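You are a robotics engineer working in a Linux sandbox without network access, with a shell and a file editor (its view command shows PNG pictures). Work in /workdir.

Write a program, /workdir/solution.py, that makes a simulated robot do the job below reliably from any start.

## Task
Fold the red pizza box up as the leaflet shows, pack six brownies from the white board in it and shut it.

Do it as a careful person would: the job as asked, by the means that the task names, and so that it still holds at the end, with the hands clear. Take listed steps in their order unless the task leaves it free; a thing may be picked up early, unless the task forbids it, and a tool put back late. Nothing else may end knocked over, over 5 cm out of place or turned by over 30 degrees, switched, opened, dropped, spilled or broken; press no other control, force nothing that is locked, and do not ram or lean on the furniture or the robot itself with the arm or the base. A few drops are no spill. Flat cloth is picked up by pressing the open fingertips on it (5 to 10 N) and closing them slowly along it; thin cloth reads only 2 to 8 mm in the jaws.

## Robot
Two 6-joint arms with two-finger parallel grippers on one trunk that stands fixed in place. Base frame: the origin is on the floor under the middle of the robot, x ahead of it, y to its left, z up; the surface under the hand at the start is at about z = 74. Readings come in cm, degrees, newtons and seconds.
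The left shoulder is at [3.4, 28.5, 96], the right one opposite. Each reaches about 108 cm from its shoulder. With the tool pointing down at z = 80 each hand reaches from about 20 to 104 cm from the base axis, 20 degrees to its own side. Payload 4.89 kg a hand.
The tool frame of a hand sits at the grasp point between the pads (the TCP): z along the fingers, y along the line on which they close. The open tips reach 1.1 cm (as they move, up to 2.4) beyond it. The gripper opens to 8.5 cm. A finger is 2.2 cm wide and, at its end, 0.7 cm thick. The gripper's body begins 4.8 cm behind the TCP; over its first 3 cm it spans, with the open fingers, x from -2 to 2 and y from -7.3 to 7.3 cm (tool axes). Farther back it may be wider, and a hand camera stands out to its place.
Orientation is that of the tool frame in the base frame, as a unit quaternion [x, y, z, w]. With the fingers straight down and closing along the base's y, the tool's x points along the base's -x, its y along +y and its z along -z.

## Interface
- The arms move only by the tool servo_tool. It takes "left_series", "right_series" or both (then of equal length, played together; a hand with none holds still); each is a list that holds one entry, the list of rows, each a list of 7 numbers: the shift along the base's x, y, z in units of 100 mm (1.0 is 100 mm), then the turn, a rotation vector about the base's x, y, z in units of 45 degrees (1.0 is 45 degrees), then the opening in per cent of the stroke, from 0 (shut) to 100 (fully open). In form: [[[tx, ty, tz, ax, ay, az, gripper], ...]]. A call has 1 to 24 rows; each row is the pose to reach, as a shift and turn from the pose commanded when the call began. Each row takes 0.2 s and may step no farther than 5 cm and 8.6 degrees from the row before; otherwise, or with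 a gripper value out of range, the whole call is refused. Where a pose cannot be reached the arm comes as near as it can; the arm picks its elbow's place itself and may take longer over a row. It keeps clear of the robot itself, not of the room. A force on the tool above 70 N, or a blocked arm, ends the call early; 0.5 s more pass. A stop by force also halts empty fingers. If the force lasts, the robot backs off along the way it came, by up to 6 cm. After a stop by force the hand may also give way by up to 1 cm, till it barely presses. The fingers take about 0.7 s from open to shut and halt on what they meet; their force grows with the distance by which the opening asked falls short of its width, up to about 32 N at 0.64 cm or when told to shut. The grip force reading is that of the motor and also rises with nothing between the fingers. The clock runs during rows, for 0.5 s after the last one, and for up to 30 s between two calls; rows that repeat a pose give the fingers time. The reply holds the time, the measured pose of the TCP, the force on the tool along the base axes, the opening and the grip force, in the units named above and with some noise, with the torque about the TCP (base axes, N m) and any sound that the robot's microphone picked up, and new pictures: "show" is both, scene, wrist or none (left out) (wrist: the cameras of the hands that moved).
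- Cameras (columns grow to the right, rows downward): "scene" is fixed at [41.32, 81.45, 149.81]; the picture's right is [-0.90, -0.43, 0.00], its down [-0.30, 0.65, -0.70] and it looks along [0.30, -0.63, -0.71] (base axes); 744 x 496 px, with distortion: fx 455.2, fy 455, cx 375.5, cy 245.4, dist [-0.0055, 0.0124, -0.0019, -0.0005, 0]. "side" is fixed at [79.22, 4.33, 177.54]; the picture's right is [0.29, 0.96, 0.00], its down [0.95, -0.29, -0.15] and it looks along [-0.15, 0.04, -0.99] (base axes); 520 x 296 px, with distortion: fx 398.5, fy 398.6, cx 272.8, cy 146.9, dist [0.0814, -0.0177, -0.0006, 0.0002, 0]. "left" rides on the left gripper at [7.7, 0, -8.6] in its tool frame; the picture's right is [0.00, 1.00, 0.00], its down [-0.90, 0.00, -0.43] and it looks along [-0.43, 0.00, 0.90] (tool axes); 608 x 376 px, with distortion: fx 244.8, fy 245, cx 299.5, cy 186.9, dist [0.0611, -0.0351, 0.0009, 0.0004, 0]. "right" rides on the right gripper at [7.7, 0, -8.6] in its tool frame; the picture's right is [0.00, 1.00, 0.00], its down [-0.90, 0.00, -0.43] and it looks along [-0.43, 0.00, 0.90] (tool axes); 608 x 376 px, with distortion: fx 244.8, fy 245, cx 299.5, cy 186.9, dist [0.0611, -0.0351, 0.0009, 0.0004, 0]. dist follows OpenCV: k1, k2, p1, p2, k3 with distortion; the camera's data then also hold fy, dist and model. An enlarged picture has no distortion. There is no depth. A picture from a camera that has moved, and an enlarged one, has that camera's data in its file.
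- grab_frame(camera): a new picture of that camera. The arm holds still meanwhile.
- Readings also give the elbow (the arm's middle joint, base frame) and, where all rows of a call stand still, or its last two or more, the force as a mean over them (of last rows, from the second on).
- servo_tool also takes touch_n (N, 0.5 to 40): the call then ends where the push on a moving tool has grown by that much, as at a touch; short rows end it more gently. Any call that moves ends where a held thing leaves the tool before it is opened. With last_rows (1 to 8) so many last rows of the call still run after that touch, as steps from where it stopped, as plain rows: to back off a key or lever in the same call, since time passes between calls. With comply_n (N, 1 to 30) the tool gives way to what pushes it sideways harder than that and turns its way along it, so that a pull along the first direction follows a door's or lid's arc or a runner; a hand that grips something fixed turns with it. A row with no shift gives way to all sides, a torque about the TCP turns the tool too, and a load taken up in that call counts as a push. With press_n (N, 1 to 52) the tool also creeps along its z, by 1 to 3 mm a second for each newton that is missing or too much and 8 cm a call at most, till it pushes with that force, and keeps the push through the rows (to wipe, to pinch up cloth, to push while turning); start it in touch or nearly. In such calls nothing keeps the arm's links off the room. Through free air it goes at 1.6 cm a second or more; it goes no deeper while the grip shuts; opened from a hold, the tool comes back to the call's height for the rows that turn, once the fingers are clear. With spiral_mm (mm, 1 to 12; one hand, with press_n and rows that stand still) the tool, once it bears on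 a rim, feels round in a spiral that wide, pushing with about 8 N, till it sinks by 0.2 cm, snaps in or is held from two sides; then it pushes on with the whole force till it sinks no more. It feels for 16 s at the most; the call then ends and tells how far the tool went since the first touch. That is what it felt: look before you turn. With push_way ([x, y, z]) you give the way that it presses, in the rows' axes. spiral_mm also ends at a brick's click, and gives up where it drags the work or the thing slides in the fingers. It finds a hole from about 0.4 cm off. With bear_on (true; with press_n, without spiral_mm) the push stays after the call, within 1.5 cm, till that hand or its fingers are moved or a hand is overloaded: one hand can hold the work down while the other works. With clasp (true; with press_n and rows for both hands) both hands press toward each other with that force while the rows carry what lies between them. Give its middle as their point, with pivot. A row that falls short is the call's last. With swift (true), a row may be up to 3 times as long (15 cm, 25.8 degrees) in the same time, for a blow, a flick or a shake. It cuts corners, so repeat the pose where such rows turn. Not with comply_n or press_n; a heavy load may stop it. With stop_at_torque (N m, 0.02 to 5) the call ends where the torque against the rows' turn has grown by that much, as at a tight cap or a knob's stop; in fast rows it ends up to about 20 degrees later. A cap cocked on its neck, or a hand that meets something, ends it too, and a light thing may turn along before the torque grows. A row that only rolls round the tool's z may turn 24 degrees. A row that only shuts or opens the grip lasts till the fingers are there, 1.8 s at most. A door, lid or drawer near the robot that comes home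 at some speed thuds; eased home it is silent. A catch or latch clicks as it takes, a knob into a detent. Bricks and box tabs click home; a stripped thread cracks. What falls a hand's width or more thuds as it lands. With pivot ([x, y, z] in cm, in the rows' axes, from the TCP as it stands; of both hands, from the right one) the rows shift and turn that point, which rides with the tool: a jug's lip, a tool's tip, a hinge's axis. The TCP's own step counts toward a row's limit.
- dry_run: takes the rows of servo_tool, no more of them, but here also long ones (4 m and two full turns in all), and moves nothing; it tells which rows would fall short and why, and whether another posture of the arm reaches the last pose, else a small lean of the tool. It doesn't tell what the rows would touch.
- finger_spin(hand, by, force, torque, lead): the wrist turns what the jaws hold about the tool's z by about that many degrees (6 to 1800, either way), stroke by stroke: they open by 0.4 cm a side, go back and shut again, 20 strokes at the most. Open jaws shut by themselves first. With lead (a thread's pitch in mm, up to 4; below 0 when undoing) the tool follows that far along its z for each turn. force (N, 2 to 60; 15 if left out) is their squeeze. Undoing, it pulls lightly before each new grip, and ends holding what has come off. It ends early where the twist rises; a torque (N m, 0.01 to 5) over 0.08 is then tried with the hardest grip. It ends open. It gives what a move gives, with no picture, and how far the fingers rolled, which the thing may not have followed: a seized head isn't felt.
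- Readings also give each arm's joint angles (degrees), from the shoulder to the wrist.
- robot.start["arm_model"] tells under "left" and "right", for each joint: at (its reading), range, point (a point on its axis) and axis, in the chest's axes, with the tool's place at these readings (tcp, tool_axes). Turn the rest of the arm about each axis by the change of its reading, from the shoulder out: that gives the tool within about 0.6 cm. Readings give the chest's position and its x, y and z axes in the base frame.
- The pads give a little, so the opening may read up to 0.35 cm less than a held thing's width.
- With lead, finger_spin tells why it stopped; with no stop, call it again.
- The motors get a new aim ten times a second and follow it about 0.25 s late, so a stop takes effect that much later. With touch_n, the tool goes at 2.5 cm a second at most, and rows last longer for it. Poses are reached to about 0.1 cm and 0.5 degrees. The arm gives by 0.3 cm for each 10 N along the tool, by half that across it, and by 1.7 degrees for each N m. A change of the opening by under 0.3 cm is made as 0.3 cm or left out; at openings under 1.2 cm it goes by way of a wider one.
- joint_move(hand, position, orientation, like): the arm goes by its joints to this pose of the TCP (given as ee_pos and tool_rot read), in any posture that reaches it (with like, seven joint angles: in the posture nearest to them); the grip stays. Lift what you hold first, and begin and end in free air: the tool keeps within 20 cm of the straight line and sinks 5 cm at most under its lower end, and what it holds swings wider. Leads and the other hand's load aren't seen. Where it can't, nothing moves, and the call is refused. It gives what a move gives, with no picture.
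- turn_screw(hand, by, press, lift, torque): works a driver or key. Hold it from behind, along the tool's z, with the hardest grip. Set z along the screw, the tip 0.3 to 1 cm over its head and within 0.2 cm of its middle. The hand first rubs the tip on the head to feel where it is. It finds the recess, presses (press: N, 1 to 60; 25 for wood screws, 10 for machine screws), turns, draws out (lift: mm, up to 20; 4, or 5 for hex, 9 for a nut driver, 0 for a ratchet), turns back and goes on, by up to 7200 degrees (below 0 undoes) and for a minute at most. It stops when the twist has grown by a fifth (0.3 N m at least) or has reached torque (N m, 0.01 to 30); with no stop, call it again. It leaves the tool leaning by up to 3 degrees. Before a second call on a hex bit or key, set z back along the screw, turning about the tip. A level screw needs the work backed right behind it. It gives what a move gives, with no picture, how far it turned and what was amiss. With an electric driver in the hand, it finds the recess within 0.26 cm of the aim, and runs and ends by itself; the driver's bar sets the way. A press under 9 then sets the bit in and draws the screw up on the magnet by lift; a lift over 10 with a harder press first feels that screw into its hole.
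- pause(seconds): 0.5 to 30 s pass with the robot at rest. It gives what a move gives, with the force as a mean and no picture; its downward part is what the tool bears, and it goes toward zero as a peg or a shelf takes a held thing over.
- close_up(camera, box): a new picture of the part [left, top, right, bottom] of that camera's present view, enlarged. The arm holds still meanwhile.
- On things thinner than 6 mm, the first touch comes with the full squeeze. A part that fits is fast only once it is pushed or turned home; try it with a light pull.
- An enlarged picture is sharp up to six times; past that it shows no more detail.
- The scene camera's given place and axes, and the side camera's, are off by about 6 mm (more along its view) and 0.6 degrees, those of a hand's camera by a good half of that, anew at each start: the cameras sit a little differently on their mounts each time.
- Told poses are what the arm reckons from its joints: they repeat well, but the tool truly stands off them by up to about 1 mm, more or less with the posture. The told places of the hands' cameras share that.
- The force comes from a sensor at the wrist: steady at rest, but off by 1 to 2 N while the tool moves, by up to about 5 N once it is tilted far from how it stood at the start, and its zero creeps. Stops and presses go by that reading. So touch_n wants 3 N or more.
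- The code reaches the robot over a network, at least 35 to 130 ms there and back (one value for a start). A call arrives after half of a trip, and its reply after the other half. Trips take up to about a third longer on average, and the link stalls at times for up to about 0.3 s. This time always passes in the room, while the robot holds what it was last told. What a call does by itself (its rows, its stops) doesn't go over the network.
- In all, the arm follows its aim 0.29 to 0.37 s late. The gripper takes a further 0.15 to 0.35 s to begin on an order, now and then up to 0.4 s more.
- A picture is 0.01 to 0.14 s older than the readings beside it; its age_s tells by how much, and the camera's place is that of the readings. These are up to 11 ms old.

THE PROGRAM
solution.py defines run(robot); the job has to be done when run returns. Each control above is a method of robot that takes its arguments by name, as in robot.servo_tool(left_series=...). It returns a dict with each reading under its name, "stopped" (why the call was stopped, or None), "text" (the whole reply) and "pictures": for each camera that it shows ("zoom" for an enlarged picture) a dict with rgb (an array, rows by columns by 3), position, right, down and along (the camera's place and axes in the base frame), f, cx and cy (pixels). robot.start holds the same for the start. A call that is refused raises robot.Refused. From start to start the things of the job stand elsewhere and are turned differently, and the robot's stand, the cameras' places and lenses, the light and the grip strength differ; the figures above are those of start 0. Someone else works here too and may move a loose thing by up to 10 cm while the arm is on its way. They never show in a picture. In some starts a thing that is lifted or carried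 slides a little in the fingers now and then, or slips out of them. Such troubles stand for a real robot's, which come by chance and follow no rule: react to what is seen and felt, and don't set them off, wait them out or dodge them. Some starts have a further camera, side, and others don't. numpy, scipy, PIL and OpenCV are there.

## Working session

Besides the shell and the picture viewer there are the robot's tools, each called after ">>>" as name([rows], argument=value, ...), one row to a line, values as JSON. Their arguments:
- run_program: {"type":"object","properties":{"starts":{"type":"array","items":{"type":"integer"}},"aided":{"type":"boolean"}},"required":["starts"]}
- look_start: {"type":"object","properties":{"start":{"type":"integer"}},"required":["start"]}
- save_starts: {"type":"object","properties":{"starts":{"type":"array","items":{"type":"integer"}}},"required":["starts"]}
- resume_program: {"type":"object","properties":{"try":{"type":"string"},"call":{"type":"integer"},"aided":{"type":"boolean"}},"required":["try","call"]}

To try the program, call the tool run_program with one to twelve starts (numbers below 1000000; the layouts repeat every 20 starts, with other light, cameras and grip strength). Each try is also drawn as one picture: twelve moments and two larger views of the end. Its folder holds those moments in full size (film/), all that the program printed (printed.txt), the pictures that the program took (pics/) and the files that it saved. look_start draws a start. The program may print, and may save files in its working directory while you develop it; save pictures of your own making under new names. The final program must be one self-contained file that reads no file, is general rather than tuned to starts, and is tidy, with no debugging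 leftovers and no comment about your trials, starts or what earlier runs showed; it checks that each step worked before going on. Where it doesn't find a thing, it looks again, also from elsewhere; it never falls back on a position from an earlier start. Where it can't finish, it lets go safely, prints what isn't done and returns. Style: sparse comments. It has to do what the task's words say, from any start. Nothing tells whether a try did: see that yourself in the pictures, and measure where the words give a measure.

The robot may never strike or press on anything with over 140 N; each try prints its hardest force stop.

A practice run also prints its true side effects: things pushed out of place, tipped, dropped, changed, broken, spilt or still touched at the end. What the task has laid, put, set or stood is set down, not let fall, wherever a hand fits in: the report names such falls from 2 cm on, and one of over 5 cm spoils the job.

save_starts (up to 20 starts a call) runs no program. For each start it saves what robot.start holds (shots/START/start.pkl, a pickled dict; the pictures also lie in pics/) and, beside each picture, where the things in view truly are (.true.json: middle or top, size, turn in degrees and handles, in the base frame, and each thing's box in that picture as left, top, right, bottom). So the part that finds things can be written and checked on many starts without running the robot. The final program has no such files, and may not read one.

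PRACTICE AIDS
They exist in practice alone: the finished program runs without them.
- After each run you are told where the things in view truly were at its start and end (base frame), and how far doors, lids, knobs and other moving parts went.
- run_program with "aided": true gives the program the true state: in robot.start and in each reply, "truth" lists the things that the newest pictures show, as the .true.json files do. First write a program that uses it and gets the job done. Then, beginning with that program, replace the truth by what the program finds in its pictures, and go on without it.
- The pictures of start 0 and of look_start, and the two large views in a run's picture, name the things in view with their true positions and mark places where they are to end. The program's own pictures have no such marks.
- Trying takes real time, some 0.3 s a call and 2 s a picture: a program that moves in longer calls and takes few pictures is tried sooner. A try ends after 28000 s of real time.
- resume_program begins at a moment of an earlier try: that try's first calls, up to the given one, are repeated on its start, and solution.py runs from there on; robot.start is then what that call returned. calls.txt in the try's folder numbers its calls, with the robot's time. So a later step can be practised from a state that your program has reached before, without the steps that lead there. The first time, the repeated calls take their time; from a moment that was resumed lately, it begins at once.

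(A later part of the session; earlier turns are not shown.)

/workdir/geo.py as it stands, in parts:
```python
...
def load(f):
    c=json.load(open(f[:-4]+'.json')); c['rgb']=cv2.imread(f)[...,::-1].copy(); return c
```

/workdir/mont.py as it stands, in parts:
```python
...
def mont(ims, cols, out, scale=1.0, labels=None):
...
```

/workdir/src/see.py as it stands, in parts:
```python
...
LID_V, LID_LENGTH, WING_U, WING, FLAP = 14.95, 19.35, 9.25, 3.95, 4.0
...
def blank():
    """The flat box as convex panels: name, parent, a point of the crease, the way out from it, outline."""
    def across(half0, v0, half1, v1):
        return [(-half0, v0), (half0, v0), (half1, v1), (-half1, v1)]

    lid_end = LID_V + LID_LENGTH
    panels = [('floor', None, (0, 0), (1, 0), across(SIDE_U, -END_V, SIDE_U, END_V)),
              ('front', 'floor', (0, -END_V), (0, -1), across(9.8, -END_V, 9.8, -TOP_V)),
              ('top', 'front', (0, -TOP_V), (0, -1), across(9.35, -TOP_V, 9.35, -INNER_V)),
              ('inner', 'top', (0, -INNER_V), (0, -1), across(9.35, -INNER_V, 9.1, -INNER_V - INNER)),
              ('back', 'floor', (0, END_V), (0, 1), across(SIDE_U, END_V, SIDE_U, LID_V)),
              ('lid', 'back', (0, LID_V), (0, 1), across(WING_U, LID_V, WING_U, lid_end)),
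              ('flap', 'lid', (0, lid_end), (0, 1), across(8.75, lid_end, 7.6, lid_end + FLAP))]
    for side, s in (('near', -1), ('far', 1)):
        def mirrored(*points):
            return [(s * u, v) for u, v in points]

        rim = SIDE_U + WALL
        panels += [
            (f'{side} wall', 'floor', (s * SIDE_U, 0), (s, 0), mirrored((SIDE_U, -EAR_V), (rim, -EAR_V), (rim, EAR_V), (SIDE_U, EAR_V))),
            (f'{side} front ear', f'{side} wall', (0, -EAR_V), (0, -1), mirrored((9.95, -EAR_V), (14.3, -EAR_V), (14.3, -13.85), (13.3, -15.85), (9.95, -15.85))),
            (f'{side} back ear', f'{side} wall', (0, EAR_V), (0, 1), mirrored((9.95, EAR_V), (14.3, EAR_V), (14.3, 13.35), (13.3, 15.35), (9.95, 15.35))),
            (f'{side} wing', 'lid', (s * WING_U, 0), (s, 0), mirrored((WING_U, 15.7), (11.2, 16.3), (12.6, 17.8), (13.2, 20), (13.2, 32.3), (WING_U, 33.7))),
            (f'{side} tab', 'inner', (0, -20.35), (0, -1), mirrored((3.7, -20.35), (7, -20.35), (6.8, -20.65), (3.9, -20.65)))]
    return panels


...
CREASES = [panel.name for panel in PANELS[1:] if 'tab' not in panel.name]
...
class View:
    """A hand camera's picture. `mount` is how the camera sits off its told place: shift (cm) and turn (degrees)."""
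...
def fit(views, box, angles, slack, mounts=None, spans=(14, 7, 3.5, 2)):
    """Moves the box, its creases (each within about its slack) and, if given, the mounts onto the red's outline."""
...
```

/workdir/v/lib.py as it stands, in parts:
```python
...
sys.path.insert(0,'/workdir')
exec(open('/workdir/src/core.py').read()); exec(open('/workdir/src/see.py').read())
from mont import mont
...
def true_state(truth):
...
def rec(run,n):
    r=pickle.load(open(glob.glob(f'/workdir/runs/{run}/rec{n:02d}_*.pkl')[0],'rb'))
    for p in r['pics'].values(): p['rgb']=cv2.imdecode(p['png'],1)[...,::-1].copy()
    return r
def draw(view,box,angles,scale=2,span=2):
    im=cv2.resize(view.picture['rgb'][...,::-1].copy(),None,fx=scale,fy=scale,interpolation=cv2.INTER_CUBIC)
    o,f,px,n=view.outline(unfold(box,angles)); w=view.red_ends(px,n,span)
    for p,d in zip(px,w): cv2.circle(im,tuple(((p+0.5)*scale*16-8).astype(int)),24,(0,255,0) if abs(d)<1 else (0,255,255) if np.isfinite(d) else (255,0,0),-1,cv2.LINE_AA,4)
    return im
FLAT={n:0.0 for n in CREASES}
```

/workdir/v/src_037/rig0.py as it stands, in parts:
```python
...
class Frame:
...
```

```bash
cd /workdir; python3 - <<'EOF'
s=open('src/see.py').read()
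s=s.replace("mirrored((WING_U, 15.7), (11.2, 16.3), (12.6, 17.8), (13.2, 20), (13.2, 32.3), (WING_U, 33.7))","mirrored((WING_U, 15.5), (10.7, 16.2), (12, 17.7), (13.2, 20), (13.2, 32.1), (WING_U, 33.6))")
open('src/see.py','w').write(s)
EOF
cat > v/t3.py <<'EOF'
exec(open('/workdir/v/lib.py').read())
run=sys.argv[1]
for n in range(4,23):
    r=rec(run,n); tb,ang=true_state(r['truth'])
    print(n,r['tag'],list(r['pics']),{k:round(v) for k,v in ang.items() if abs(v)>0.9},len(ang), None if tb is None else (tb.origin[:2],round(tb.yaw,1)))
ims=[]
for n,h in ((4,'left'),(5,'left'),(6,'left'),(7,'left'),(8,'left'),(9,'right'),(10,'right'),(11,'right'),(12,'left'),(13,'left'),(14,'right'),(14,'left')):
    ims.append(rec(run,n)['pics'][h]['rgb'][...,::-1].copy())
mont(ims,3,'/workdir/v/a.png')
EOF
python3 v/t3.py 034_start7; cat mont.py
```

```text
4 held ['left', 'right'] {} 8 (array([56.3, 22. ]), np.float64(30.5))
5 side ['left', 'right'] {'near wall': 76} 8 (array([56.6, 22.1]), np.float64(29.7))
6 squared ['left', 'right'] {'near wall': 76} 8 (array([53. , 15.8]), np.float64(-0.2))
7 sides ['left', 'right'] {'near wall': 76, 'far wall': 76} 8 (array([52.9, 15.7]), np.float64(0.4))
8 back ears ['left', 'right'] {'near wall': 69, 'far wall': 69, 'near back ear': 91} 8 (array([52.9, 15.7]), np.float64(0.4))
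9 swapped ['left', 'right'] {'near back ear': 91, 'far back ear': 92, 'near wall': 69, 'far wall': 69} 8 (array([52.9, 15.6]), np.float64(0.3))
10 ears ['left', 'right'] {'near back ear': 91, 'far back ear': 92, 'near wall': 72, 'far wall': 72, 'far front ear': 74, 'near front ear': 75} 8 (array([52.9, 15.7]), np.float64(0.4))
11 raised ['left', 'right'] {'near back ear': 91, 'far back ear': 92, 'inner': 29, 'near wall': 71, 'far wall': 71, 'top': 6, 'front': 45} 8 (array([52.9, 15.9]), np.float64(0.4))
12 dragged ['left', 'right'] {'top': 93, 'near front ear': 90, 'front': 89, 'inner': 86, 'far front ear': 90, 'near wall': 90} 7 (array([52.4,  6.6]), np.float64(0.6))
13 wings ['left', 'right'] {'inner': 86, 'front': 89, 'top': 93, 'far front ear': 90, 'near front ear': 90, 'far wall': 90, 'near wall': 90, 'far back ear': 92} 8 (array([52.4,  6.3]), np.float64(0.0))
14 lid up ['left', 'right'] {'top': 93, 'inner': 87, 'front': 89, 'flap': 100, 'near front ear': 90, 'far front ear': 90, 'near wall': 90, 'far wall': 90} 8 (array([52.3,  6.1]), np.float64(0.0))
15 board ['left', 'right'] {'flap': 100, 'top': 93, 'front': 89, 'inner': 87, 'near front ear': 90, 'far front ear': 90} 6 (array([52.3,  6.1]), np.float64(0.0))
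16 over brownie ['right'] {'top': 93, 'front': 89, 'inner': 87, 'far front ear': 90, 'near front ear': 90, 'flap': 100} 6 (array([52.3,  6.1]), np.float64(0.0))
17 over brownie ['right'] {'far front ear': 90, 'top': 93, 'front': 89, 'inner': 87, 'flap': 100, 'near front ear': 90} 6 (array([52.3,  6.1]), np.float64(0.0))
18 placed ['right'] {'back': 39, 'near back ear': 91, 'far back ear': 91, 'near wall': 90, 'far wall': 90, 'top': 93, 'inner': 87, 'front': 89} 8 (array([52.3,  6.1]), np.float64(0.0))
19 board ['left', 'right'] {'flap': 100, 'top': 93, 'front': 89, 'inner': 87, 'near front ear': 90, 'far front ear': 90} 6 (array([52.3,  6.1]), np.float64(0.0))
20 placed ['right'] {'top': 93, 'inner': 87, 'front': 89, 'near front ear': 90, 'far front ear': 90, 'near wall': 90, 'far wall': 90, 'near back ear': 91} 8 (array([52.3,  6.1]), np.float64(0.0))
21 packed ['left', 'right'] {'top': 93, 'inner': 87, 'front': 89, 'flap': 100, 'near front ear': 90, 'far front ear': 90, 'near wall': 90, 'far wall': 90} 8 (array([52.3,  6.1]), np.float64(0.0))
22 shut ['left', 'right'] {'flap': 100, 'lid': 12, 'near wing': 61, 'far wing': 58, 'near back ear': 91, 'back': 39, 'far back ear': 91, 'near wall': 90} 8 (array([52.3,  6.1]), np.float64(0.0))
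import sys, cv2, numpy as np
def mont(ims, cols, out, scale=1.0, labels=None):
    ims=[cv2.resize(i,None,fx=scale,fy=scale,interpolation=cv2.INTER_AREA if scale<1 else cv2.INTER_CUBIC) if scale!=1 else i.copy() for i in ims]
    h=max(i.shape[0] for i in ims); w=max(i.shape[1] for i in ims)
    rows=(len(ims)+cols-1)//cols
    M=np.zeros((rows*h,cols*w,3),np.uint8)
    for k,i in enumerate(ims):
        if i.ndim==2: i=cv2.cvtColor(i,cv2.COLOR_GRAY2BGR)
        if labels: cv2.putText(i,str(labels[k]),(4,16),cv2.FONT_HERSHEY_SIMPLEX,0.55,(0,0,0),3); cv2.putText(i,str(labels[k]),(4,16),cv2.FONT_HERSHEY_SIMPLEX,0.55,(0,255,255),1)
        M[(k//cols)*h:(k//cols)*h+i.shape[0],(k%cols)*w:(k%cols)*w+i.shape[1]]=i
    cv2.imwrite(out,M)
if __name__=='__main__':
    out=sys.argv[1]; cols=int(sys.argv[2]); sc=float(sys.argv[3]); fs=sys.argv[4:]
    mont([cv2.imread(f) for f in fs],cols,out,sc,[f.split('/')[-1][:-4] if 'shots' not in f else f.split('/')[1] for f in fs])
```

View /workdir/v/a.png

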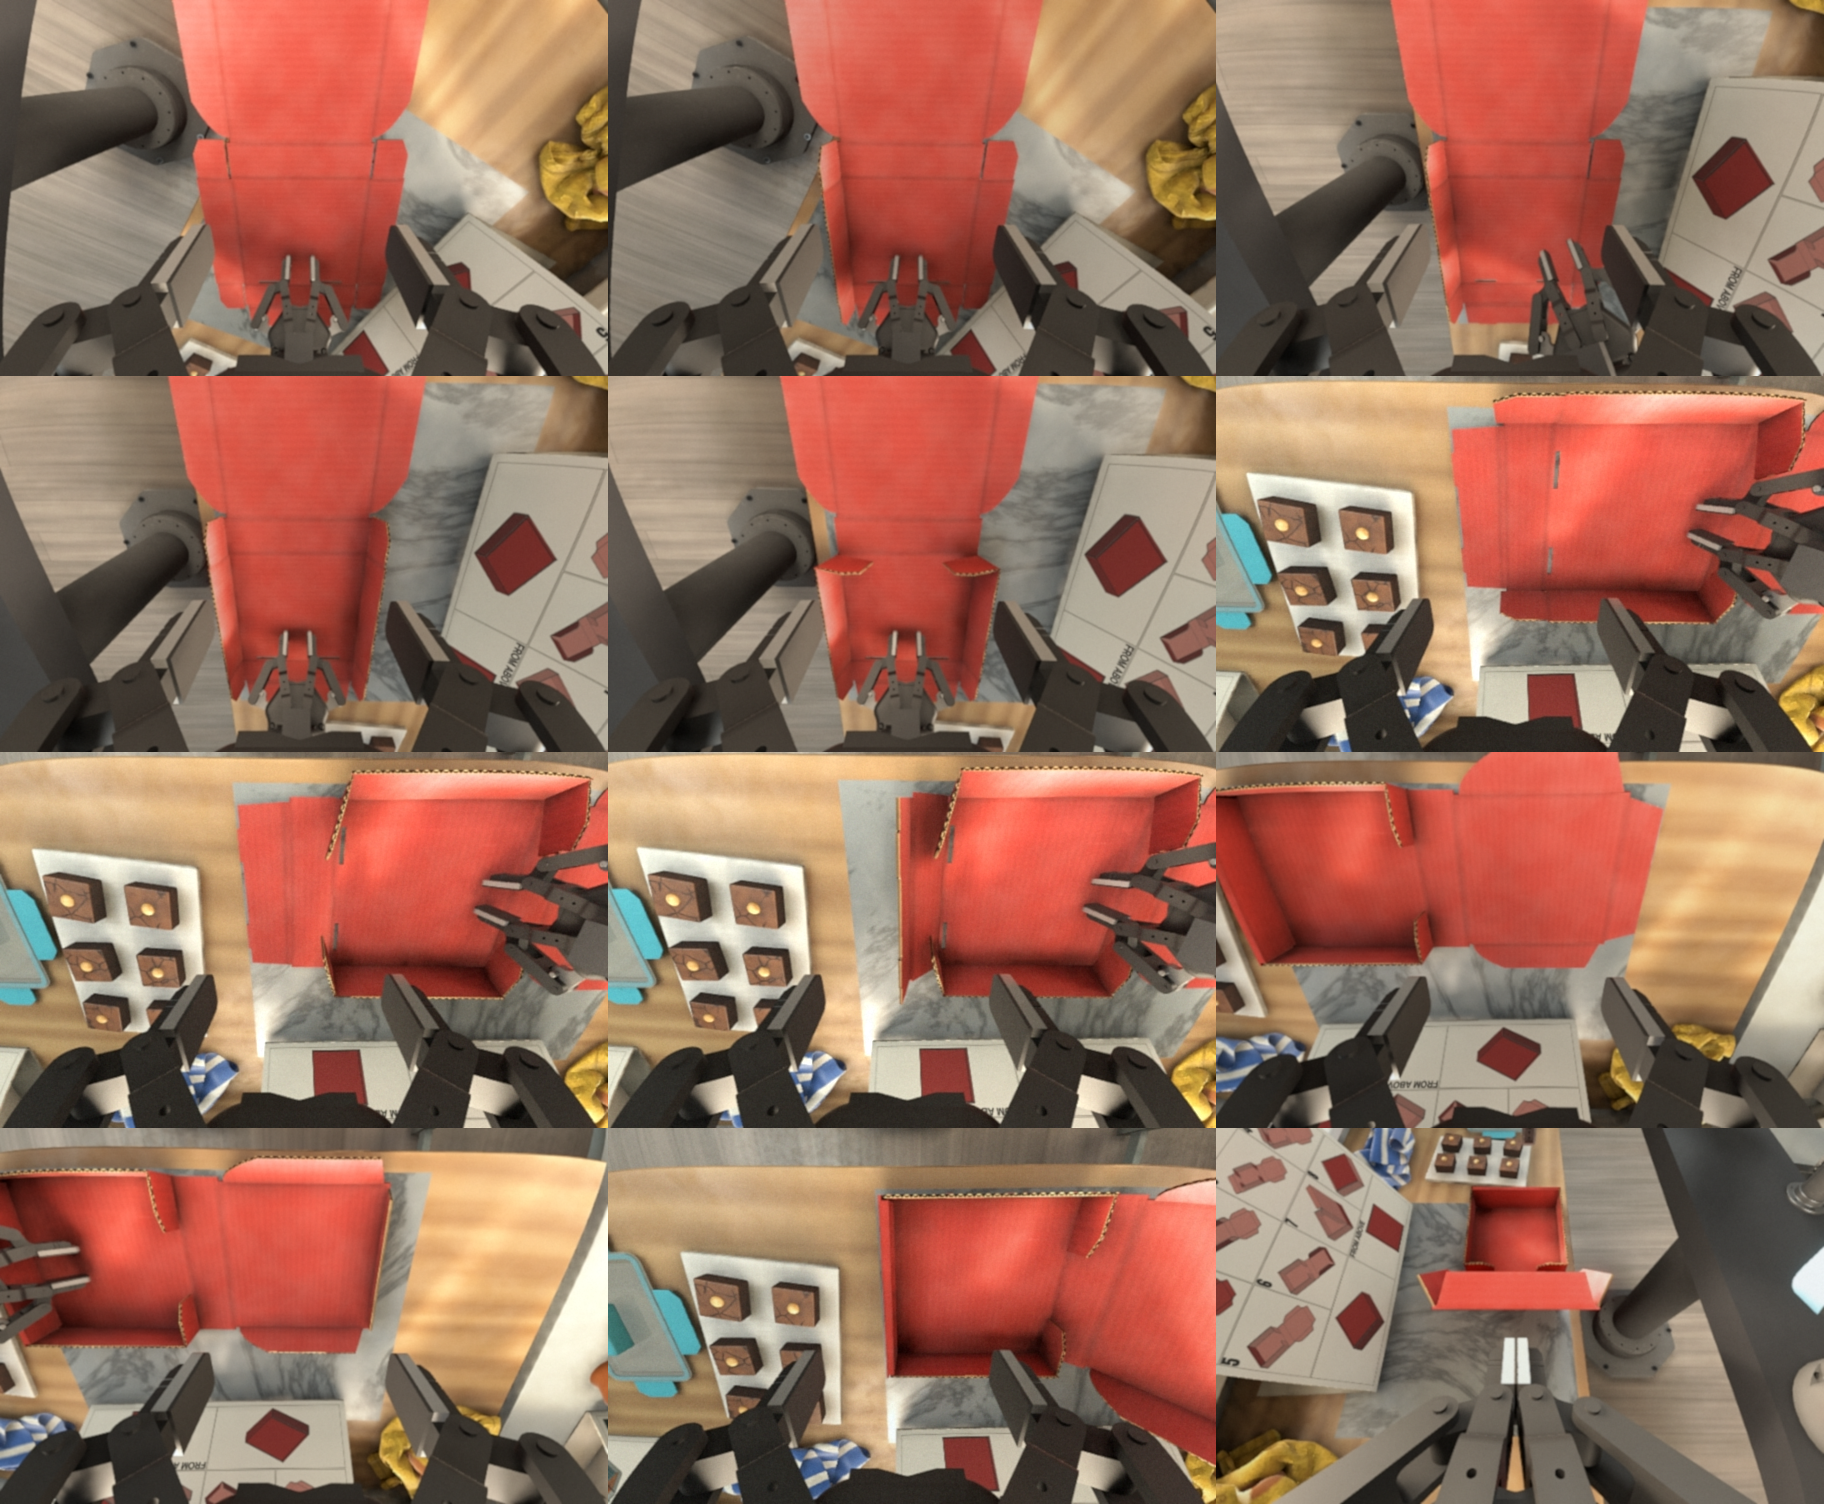

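```bash
cd /workdir; cat > v/t4.py <<'EOF'
exec(open('/workdir/v/lib.py').read())
rng=np.random.default_rng(0)
def exp(n):
    a=dict(FLAT)
    if n>=5: a['near wall']=76
    if n>=7: a['far wall']=76
    if n>=8: a.update({'near wall':70,'far wall':70,'near back ear':91,'far back ear':91})
    if n>=10: a.update({'near front ear':75,'far front ear':75})
    if n>=11: a.update(front=45,top=6,inner=29)
    if n>=12: a.update({'near wall':90,'far wall':90,'near front ear':90,'far front ear':90,'front':89.5,'top':92.5,'inner':87})
    if n>=13: a.update({'near wing':58,'far wing':58,'flap':100})
    if n>=14: a.update(back=39,lid=12)
    return a
H={4:'l',5:'l',6:'l',7:'l',8:'l',9:'r',10:'r',11:'r',12:'l',13:'l',14:'r',15:'r',18:'r',21:'r'}
ims=[]
for run in ('034_start7','034_start11','034_start31','034_start4'):
  m=pickle.load(open(f'/workdir/runs/{run}/mounts.pkl','rb'))
  for n in H:
    try: r=rec(run,n)
    except IndexError: continue
    tb,ta=true_state(r['truth']); a=exp(n)
    h='left' if H[n]=='l' else 'right'
    v=View(h,r['pics'][h],m[h])
    slack={k:(8 if a[k] and not (n>=12 and ('wall' in k or 'front' in k or k in ('top','inner'))) else 0) for k in CREASES}
    b0=Frame(*(tb.origin[:2]+rng.uniform(-.7,.7,2)),tb.yaw+rng.uniform(-2,2),74)
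    t=time.time(); b,aa,_,q,d=fit([v],b0,a,slack)
    print(run[4:],n,r['tag'],b.origin[:2]-tb.origin[:2],round(b.yaw-tb.yaw,1),'q',round(q,2),d[:3],{k:(round(aa[k]),round(ta[k]) if k in ta else None) for k in CREASES if slack[k] and (k not in ta or abs(aa[k]-ta[k])>3) and abs(aa[k]-a[k])+abs(aa[k]-ta.get(k,aa[k]))>3},round(time.time()-t,1))
    if run.endswith('t7') and n in (8,10,11,13,14,21): ims.append(draw(v,b,aa,1.5))
mont(ims,2,'/workdir/v/a.png')
EOF
python3 v/t4.py
```

```text
start7 4 held [ 0.14 -0.04] -0.2 q 0.74 [0.03 0.03 0.06] {} 0.1
start7 5 side [ 0.14 -0.07] -0.3 q 0.76 [0.03 0.04 0.07] {} 0.1
start7 6 squared [ 0.17 -0.06] -0.2 q 0.77 [0.03 0.04 0.08] {} 0.1
start7 7 sides [ 0.14 -0.08] -0.4 q 0.84 [0.04 0.04 0.08] {} 0.1
start7 8 back ears [ 0.13 -0.12] -0.3 q 0.79 [0.03 0.03 0.08] {} 0.1
start7 9 swapped [-0.06  0.15] -0.3 q 0.81 [0.03 0.02 0.06] {'near back ear': (96, 91)} 0.1
start7 10 ears [-0.07  0.12] -0.4 q 0.82 [0.02 0.02 0.07] {'near back ear': (95, 91)} 0.1
start7 11 raised [-0.03  0.04] -0.3 q 0.74 [0.02 0.04 0.07] {} 0.1
start7 12 dragged [-0.03  0.1 ] -0.3 q 0.93 [0.01 0.02 0.05] {} 0.1
start7 13 wings [-0.06  0.18] -0.1 q 0.93 [0.02 0.03 0.08] {'near wing': (62, None)} 0.1
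start7 14 lid up [-0.03  0.15] -0.2 q 0.92 [0.01 0.02 0.09] {} 0.1
start7 15 board [0.05 0.21] -0.3 q 0.9 [0.02 0.03 0.15] {} 0.1
start7 18 placed [-0.14  0.1 ] -0.3 q 0.65 [0.01 0.01 0.07] {'far back ear': (83, 91)} 0.1
start7 21 packed [-0.01  0.16] -0.1 q 0.93 [0.01 0.02 0.09] {} 0.1
start11 4 held [ 0.03 -0.17] -0.0 q 0.78 [0.02 0.04 0.06] {} 0.1
start11 5 side [ 0.05 -0.17] 0.0 q 0.8 [0.02 0.04 0.07] {} 0.1
start11 6 squared [ 0.   -0.16] 0.2 q 0.85 [0.02 0.04 0.07] {} 0.1
start11 7 sides [ 0.11 -0.09] -0.1 q 0.85 [0.04 0.04 0.08] {} 0.1
start11 8 back ears [ 0.   -0.16] 0.2 q 0.84 [0.03 0.03 0.08] {} 0.1
start11 9 swapped [0.11 0.13] 0.1 q 0.85 [0.03 0.02 0.06] {'near back ear': (96, 92)} 0.1
start11 10 ears [0.13 0.17] 0.2 q 0.86 [0.02 0.02 0.07] {'near back ear': (96, 92)} 0.1
start11 11 raised [0.13 0.17] -0.1 q 0.75 [0.02 0.04 0.08] {} 0.1
start11 12 dragged [0.13 0.15] -0.0 q 0.95 [0.01 0.02 0.05] {} 0.1
start11 13 wings [0.09 0.15] -0.0 q 0.94 [0.02 0.02 0.08] {} 0.1
start11 14 lid up [0.05 0.19] 0.2 q 0.95 [0.01 0.02 0.09] {} 0.1
start11 15 board [0.07 0.24] 0.1 q 0.9 [0.02 0.03 0.14] {} 0.1
start11 18 placed [0.06 0.07] -0.0 q 0.64 [0.01 0.01 0.06] {} 0.1
start11 21 packed [0.09 0.17] 0.2 q 0.95 [0.01 0.02 0.09] {} 0.1
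start31 4 held [ 0.07 -0.05] -0.0 q 0.76 [0.02 0.04 0.06] {} 0.1
start31 5 side [ 0.12 -0.08] -0.1 q 0.79 [0.02 0.04 0.07] {} 0.1
start31 6 squared [ 0.05 -0.  ] 0.0 q 0.85 [0.02 0.04 0.07] {} 0.1
start31 7 sides [ 0.03 -0.03] -0.0 q 0.86 [0.04 0.04 0.07] {} 0.1
start31 8 back ears [ 0.08 -0.09] -0.1 q 0.86 [0.03 0.03 0.07] {} 0.1
start31 9 swapped [ 0.08 -0.03] -0.1 q 0.85 [0.03 0.02 0.06] {} 0.1
start31 10 ears [0.06 0.  ] -0.1 q 0.89 [0.02 0.02 0.06] {'near back ear': (96, 93)} 0.1
start31 11 raised [ 0.09 -0.14] -0.0 q 0.79 [0.02 0.04 0.07] {} 0.1
start31 12 dragged [ 0.03 -0.12] 0.1 q 0.92 [0.02 0.02 0.05] {} 0.1
start31 13 wings [ 0.08 -0.12] 0.0 q 0.83 [0.02 0.02 0.09] {} 0.1
start31 14 lid up [ 0.03 -0.05] 0.2 q 0.92 [0.01 0.02 0.09] {} 0.1
start31 15 board [0.05 0.  ] 0.1 q 0.9 [0.02 0.02 0.14] {'far back ear': (94, None)} 0.1
start31 18 placed [-0.02 -0.18] 0.0 q 0.52 [0.01 0.01 0.08] {'back': (36, 39), 'far back ear': (87, 91)} 0.1
start31 21 packed [ 0.03 -0.04] 0.3 q 0.91 [0.01 0.02 0.09] {} 0.1
start4 4 held [ 0.06 -0.02] 0.1 q 0.84 [0.02 0.04 0.06] {} 0.1
start4 5 side [ 0.14 -0.1 ] -0.1 q 0.83 [0.02 0.04 0.06] {} 0.1
start4 6 squared [ 0.07 -0.01] 0.0 q 0.91 [0.02 0.03 0.06] {} 0.1
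start4 7 sides [ 0.11 -0.1 ] 0.0 q 0.85 [0.03 0.04 0.07] {} 0.1
start4 8 back ears [ 0.12 -0.14] 0.1 q 0.87 [0.03 0.03 0.07] {} 0.1
start4 9 swapped [ 0.13 -0.  ] 0.1 q 0.87 [0.02 0.02 0.05] {'near back ear': (96, 91)} 0.1
start4 10 ears [ 0.1  -0.05] 0.0 q 0.92 [0.02 0.02 0.06] {'near back ear': (95, 91)} 0.1
start4 11 raised [ 0.11 -0.08] 0.1 q 0.79 [0.02 0.04 0.06] {'near back ear': (94, 91)} 0.1
start4 12 dragged [ 0.09 -0.05] 0.2 q 0.95 [0.02 0.02 0.05] {} 0.1
start4 13 wings [0.16 0.  ] -0.3 q 0.95 [0.02 0.02 0.08] {'near wing': (65, None)} 0.1
start4 14 lid up [ 0.11 -0.1 ] 0.2 q 0.93 [0.01 0.02 0.09] {'near wing': (65, None), 'far wing': (61, None)} 0.1
start4 15 board [ 0.08 -0.01] 0.1 q 0.91 [0.02 0.02 0.14] {} 0.1
start4 18 placed [ 0.07 -0.19] -0.0 q 0.58 [0.01 0.01 0.08] {} 0.1
start4 21 packed [ 0.13 -0.08] 0.1 q 0.94 [0.01 0.02 0.09] {'near wing': (65, None)} 0.1
```

View /workdir/v/a.png

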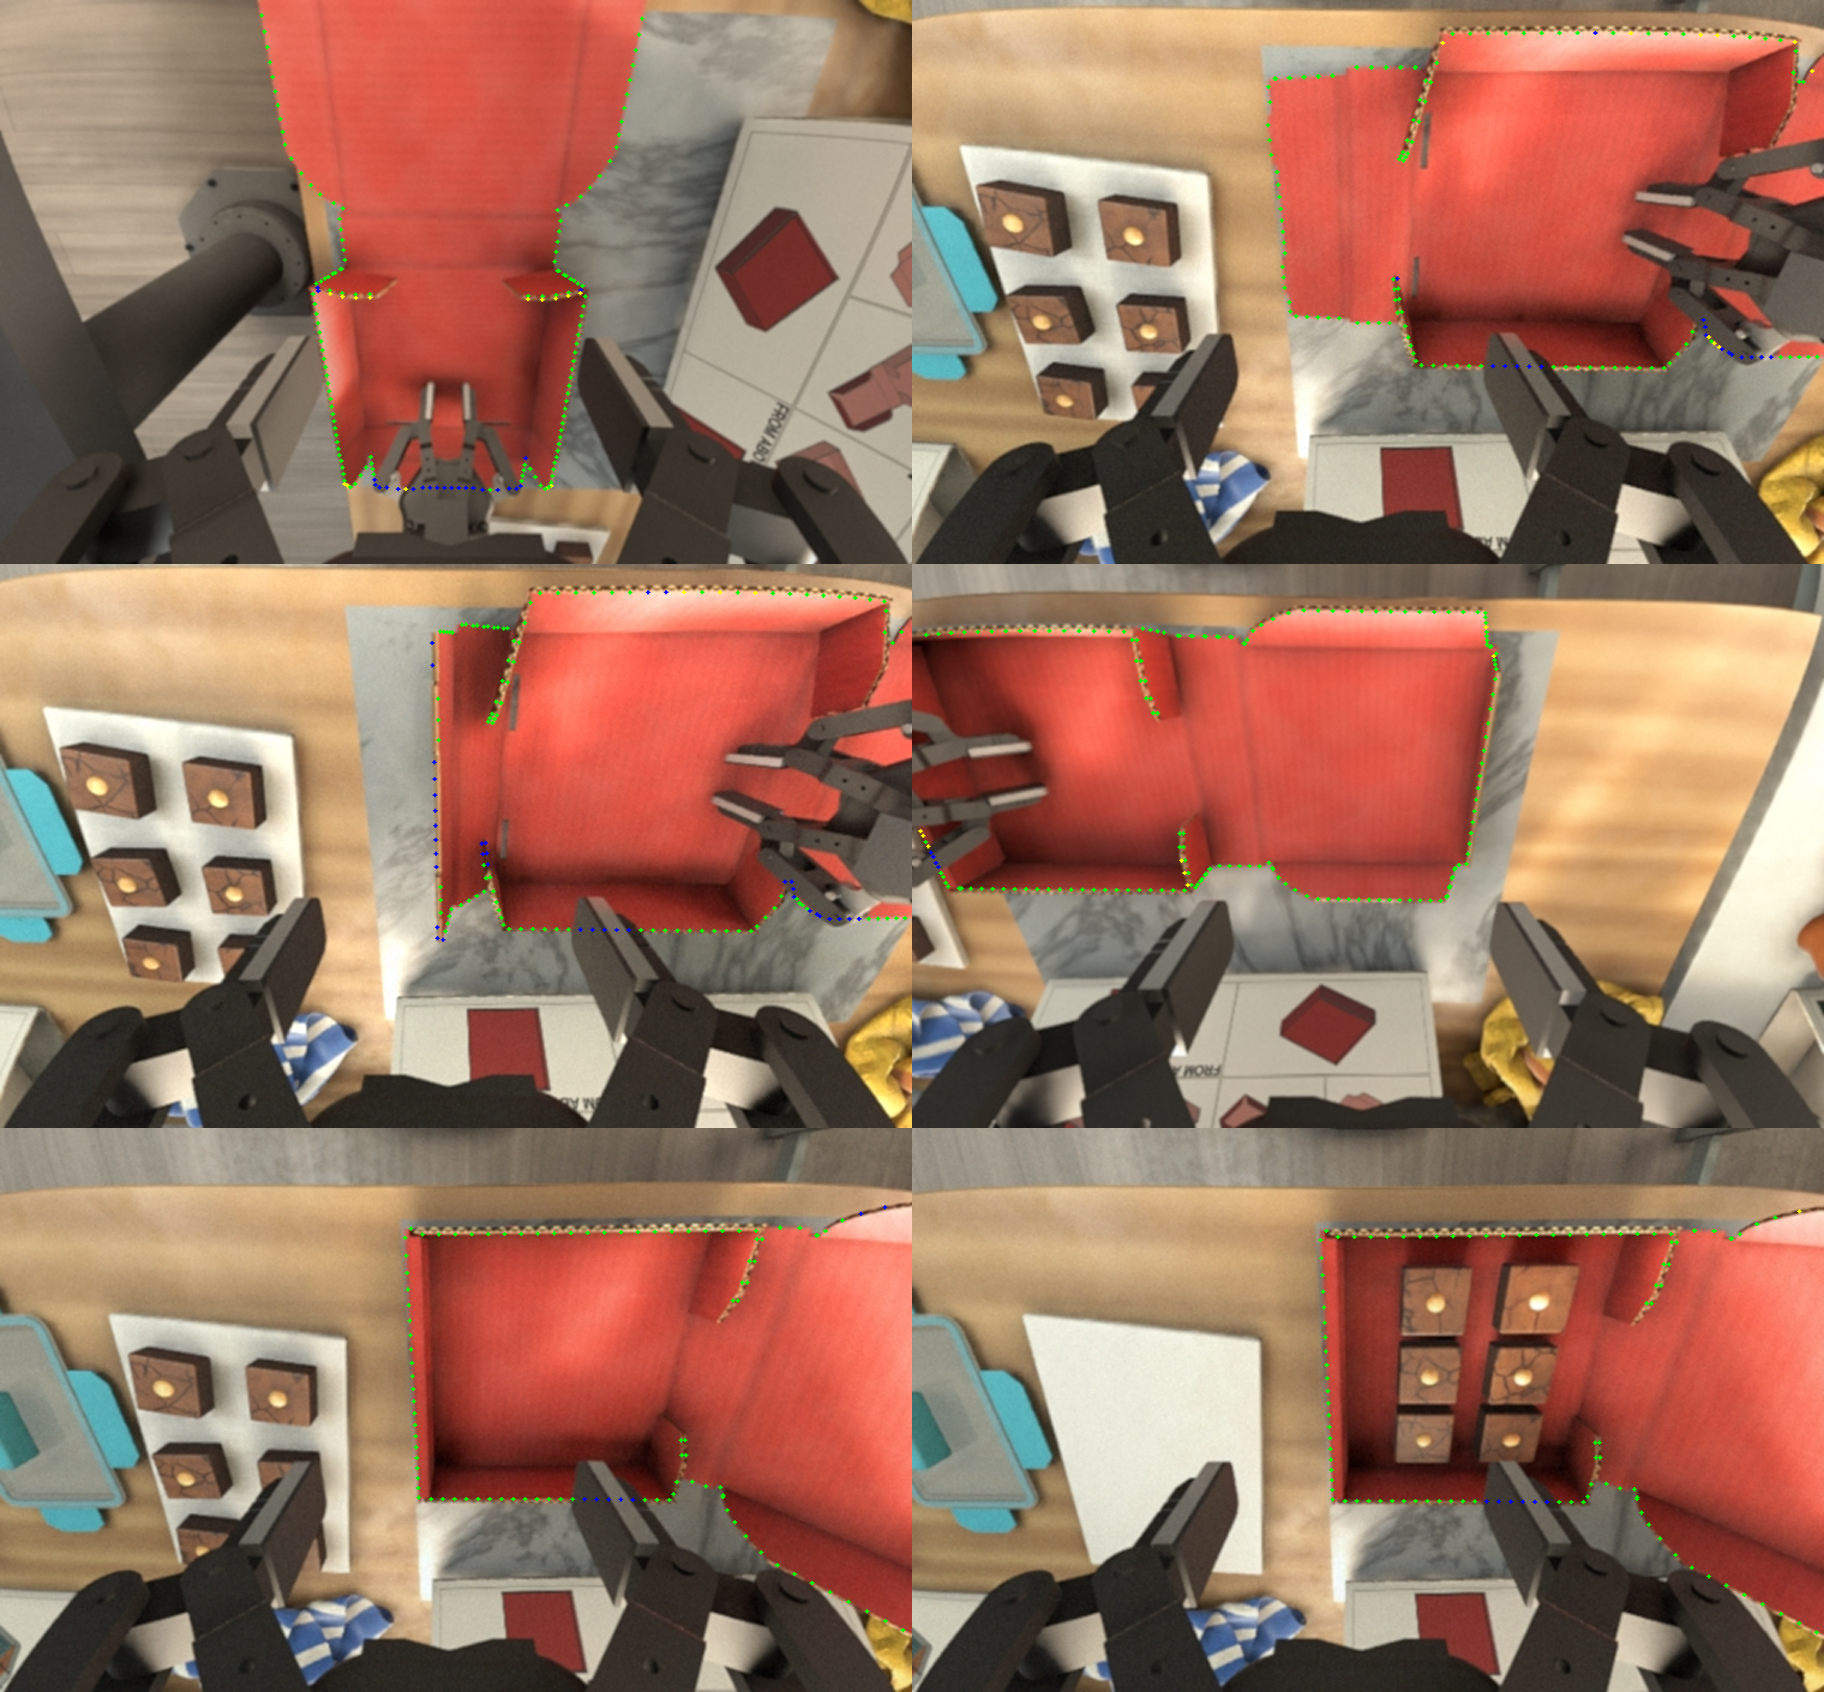

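```bash
cd /workdir; grep -h -E "brownie r|set r|FAILED" runs/034_start*/log.txt | cut -c1-200 | head -60; ls runs/034_start7 | head -50; cat runs/034_start7/printed.txt | head
```

```text
    FAILED flap slipped
333 brownie r tip=[ 10.45 -20.33   1.45] F=[-0.2 -0.5 -0.2] op=4.28 gf=0.6 oF=[-0. -0.  0.] 
336 set r tip=[5.39 4.04 0.81] F=[-0.3 -1.1  0.2] op=4.28 gf=0.8 oF=[-0. -0. -0.] 
345 brownie r tip=[ -5.59 -20.4    1.55] F=[-0.2 -0.6 -0.3] op=4.12 gf=1.0 oF=[-0. -0. -0.] 
349 set r tip=[-0.08  3.97  0.84] F=[-0.4 -0.6 -0.3] op=4.12 gf=1.3 oF=[ 0. -0. -1.] 
355 brownie r tip=[  2.42 -20.4    1.51] F=[-0.  -0.4 -0.9] op=4.24 gf=0.1 oF=[-0. -0. -1.] 
359 set r tip=[-5.44  4.01  0.83] F=[-0.2 -0.8  0. ] op=4.24 gf=0.1 oF=[ 0. -0. -0.] 
367 brownie r tip=[ 10.4  -28.39   1.47] F=[ 0.4 -0.5 -0.1] op=4.24 gf=0.8 oF=[-1.  0. -0.] 
371 set r tip=[ 5.43 -2.91  0.88] F=[ 0.5 -0.1  0.3] op=4.24 gf=1.1 oF=[-0. -0. -0.] 
376 brownie r tip=[  2.4  -28.44   1.55] F=[-0.3 -0.4 -0.2] op=4.12 gf=1.4 oF=[-0. -0. -1.] 
380 set r tip=[-0.05 -2.87  0.82] F=[ 0.3 -0.4 -0.1] op=4.12 gf=1.5 oF=[-0. -1. -0.] 
386 brownie r tip=[ -5.61 -28.38   1.54] F=[-0.  -0.8 -0.3] op=4.24 gf=0.9 oF=[-1. -1. -1.] 
390 set r tip=[-5.4  -2.88  0.84] F=[-0.1 -0.5 -0.4] op=4.24 gf=1.0 oF=[ 0. -1. -1.] 
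348 brownie r tip=[  9.85 -20.38   1.52] F=[ 1.3 -0.7  0.5] op=4.1 gf=0.9 oF=[-0. -1.  1.] 
352 set r tip=[5.42 3.99 0.81] F=[1.4 0.1 1.2] op=4.1 gf=0.7 oF=[-1. -2.  2.] 
359 brownie r tip=[ -6.12 -20.35   1.49] F=[0.8 0.2 1.1] op=3.99 gf=2.2 oF=[-1. -3.  2.] 
363 set r tip=[-0.01  3.99  0.77] F=[ 1.2 -0.6  0.7] op=3.99 gf=2.2 oF=[-1. -2.  2.] 
371 brownie r tip=[  1.85 -20.46   1.54] F=[ 1.4 -0.6  1.6] op=4.26 gf=3.6 oF=[-1. -2.  1.] 
375 set r tip=[-5.4   4.02  0.84] F=[ 1.3 -0.1  2.7] op=3.99 gf=1.6 oF=[-1. -2.  1.] 
384 brownie r tip=[  9.83 -28.45   1.62] F=[1.8 0.9 4.4] op=4.48 gf=1.0 oF=[-1. -2.  2.] 
387 set r tip=[ 5.39 -2.9   0.78] F=[ 1.5 -0.1  1.6] op=4.07 gf=0.1 oF=[-1. -2.  1.] 
393 brownie r tip=[  1.74 -28.41   1.51] F=[ 1.3 -0.   0.4] op=3.91 gf=3.2 oF=[-1. -2.  1.] 
397 set r tip=[ 0.01 -2.91  0.82] F=[ 1.8 -0.   1.4] op=3.91 gf=2.6 oF=[-1. -2.  0.] 
405 brownie r tip=[ -6.23 -28.34   1.51] F=[ 1.2 -0.2  0.4] op=4.1 gf=1.0 oF=[-1. -2.  2.] 
408 set r tip=[-5.43 -2.85  0.83] F=[0.9 0.1 1.3] op=4.14 gf=0.7 oF=[-0. -2.  2.] 
339 brownie r tip=[  2.22 -20.93   1.58] F=[0.3 0.8 0.2] op=3.84 gf=3.8 oF=[-1.  0. -0.] 
343 set r tip=[5.41 3.99 0.87] F=[-0.9  0.7 -0.6] op=3.84 gf=3.6 oF=[-0.  0. -0.] 
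354 brownie r tip=[ 10.1  -22.12   1.52] F=[-0.1  0.4  1. ] op=3.84 gf=1.3 oF=[-1.  0. -0.] 
358 set r tip=[-0.04  3.98  0.86] F=[ 0.3  0.2 -0.4] op=3.6 gf=1.9 oF=[-1. -0. -0.] 
365 brownie r tip=[ 17.99 -23.33   1.52] F=[-0.2  0.5 -0.3] op=3.8 gf=0.6 oF=[-1. -0. -0.] 
370 set r tip=[-5.42  4.03  0.8 ] F=[-0.4 -0.1  0.2] op=3.8 gf=0.6 oF=[-1.  0. -0.] 
378 brownie r tip=[  0.98 -28.81   1.45] F=[ 0.3 -0.1 -0.5] op=3.84 gf=1.4 oF=[-1.  0.  0.] 
382 set r tip=[ 5.4  -2.89  0.79] F=[-0.4  0.9  0.5] op=3.84 gf=1.3 oF=[-1.  0. -0.] 
389 brownie r tip=[  9.02 -30.04   1.52] F=[-0.7  0.2  0.1] op=3.84 gf=1.1 oF=[-1.  0. -0.] 
394 set r tip=[ 0.   -2.84  0.83] F=[0.2 0.2 0.6] op=3.84 gf=1.1 oF=[-1.  0. -1.] 
401 brownie r tip=[ 16.9  -31.21   1.52] F=[0.  0.8 1.1] op=3.8 gf=0.8 oF=[-1.  0. -0.] 
406 set r tip=[-5.4  -2.88  0.79] F=[-0.6  0.3  0.5] op=3.8 gf=1.1 oF=[-1.  0. -0.] 
    FAILED flap slipped
342 brownie r tip=[  1.62 -20.5    1.57] F=[1.4 0.1 0.6] op=4.25 gf=1.0 oF=[ 0.  0. -1.] 
346 set r tip=[5.39 4.05 0.85] F=[ 0.9 -0.4  0.5] op=4.25 gf=1.1 oF=[ 0. -0. -1.] 
355 brownie r tip=[  9.5  -21.36   1.52] F=[ 1.7 -0.6  0.3] op=4.19 gf=0.8 oF=[ 0.  0. -1.] 
358 set r tip=[0.02 4.02 0.8 ] F=[ 1.1  0.2 -1.1] op=4.19 gf=0.8 oF=[ 0.  0. -1.] 
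366 brownie r tip=[ 17.51 -22.25   1.5 ] F=[ 1.5 -0.2 -0.8] op=4.25 gf=0.6 oF=[-0. -0. -1.] 
370 set r tip=[-5.41  4.01  0.76] F=[ 1.1 -0.1  0.2] op=4.25 gf=1.1 oF=[-0. -0. -1.] 
379 brownie r tip=[  0.7  -28.47   1.48] F=[ 1.4  0.1 -0.5] op=4.25 gf=1.0 oF=[ 0. -0. -1.] 
382 set r tip=[ 5.4  -2.85  0.8 ] F=[ 1.3 -1.1 -0.4] op=4.25 gf=1.1 oF=[ 0. -0. -1.] 
388 brownie r tip=[  8.69 -29.31   1.5 ] F=[ 1.   0.2 -0.7] op=4.25 gf=0.8 oF=[ 0. -0. -1.] 
392 set r tip=[ 0.01 -2.85  0.83] F=[ 1.3 -0.1 -1.2] op=4.25 gf=1.0 oF=[ 0. -0. -1.] 
399 brownie r tip=[ 16.57 -30.22   1.48] F=[ 0.9 -0.3 -0.6] op=4.25 gf=0.9 oF=[ 0. -0. -1.] 
403 set r tip=[-5.41 -2.91  0.79] F=[ 1.4  0.  -0.6] op=4.25 gf=0.7 oF=[ 0. -0. -1.] 
calls.txt
film
film.png
log.txt
mounts.pkl
pics
printed.txt
rec01_survey.pkl
rec02_cal.pkl
rec03_cal.pkl
rec04_held.pkl
rec05_side.pkl
rec06_squared.pkl
rec07_sides.pkl
rec08_back_ears.pkl
rec09_swapped.pkl
rec10_ears.pkl
rec11_raised.pkl
rec12_dragged.pkl
rec13_wings.pkl
rec14_lid_up.pkl
rec15_board.pkl
rec16_over_brownie.pkl
rec17_over_brownie.pkl
rec18_placed.pkl
rec19_board.pkl
rec20_placed.pkl
rec21_packed.pkl
rec22_shut.pkl
s01_start.jpg
s02_held.jpg
s03_side.jpg
s04_squared.jpg
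s05_sides.jpg
s06_back_ears.jpg
s07_swapped.jpg
s08_ears.jpg
s09_raised.jpg
s10_dragged.jpg
s11_wings.jpg
s12_lid_up.jpg
s13_board.jpg
s14_board.jpg
s15_packed.jpg
s16_behind_wings.jpg
s17_caught.jpg
s18_squeezed.jpg
s19_carried.jpg
s20_carried.jpg
s21_carried.jpg
```

```bash
cd /workdir; cat > v/t5.py <<'EOF'
exec(open('/workdir/v/lib.py').read())
ims=[]
for run in ('034_start7','034_start11','034_start31','034_start4'):
    for n in (16,18,21):
        ims.append(rec(run,n)['pics']['right']['rgb'][...,::-1].copy())
mont(ims,3,'/workdir/v/a.png')
EOF
python3 v/t5.py
```

```text
(no output)
```

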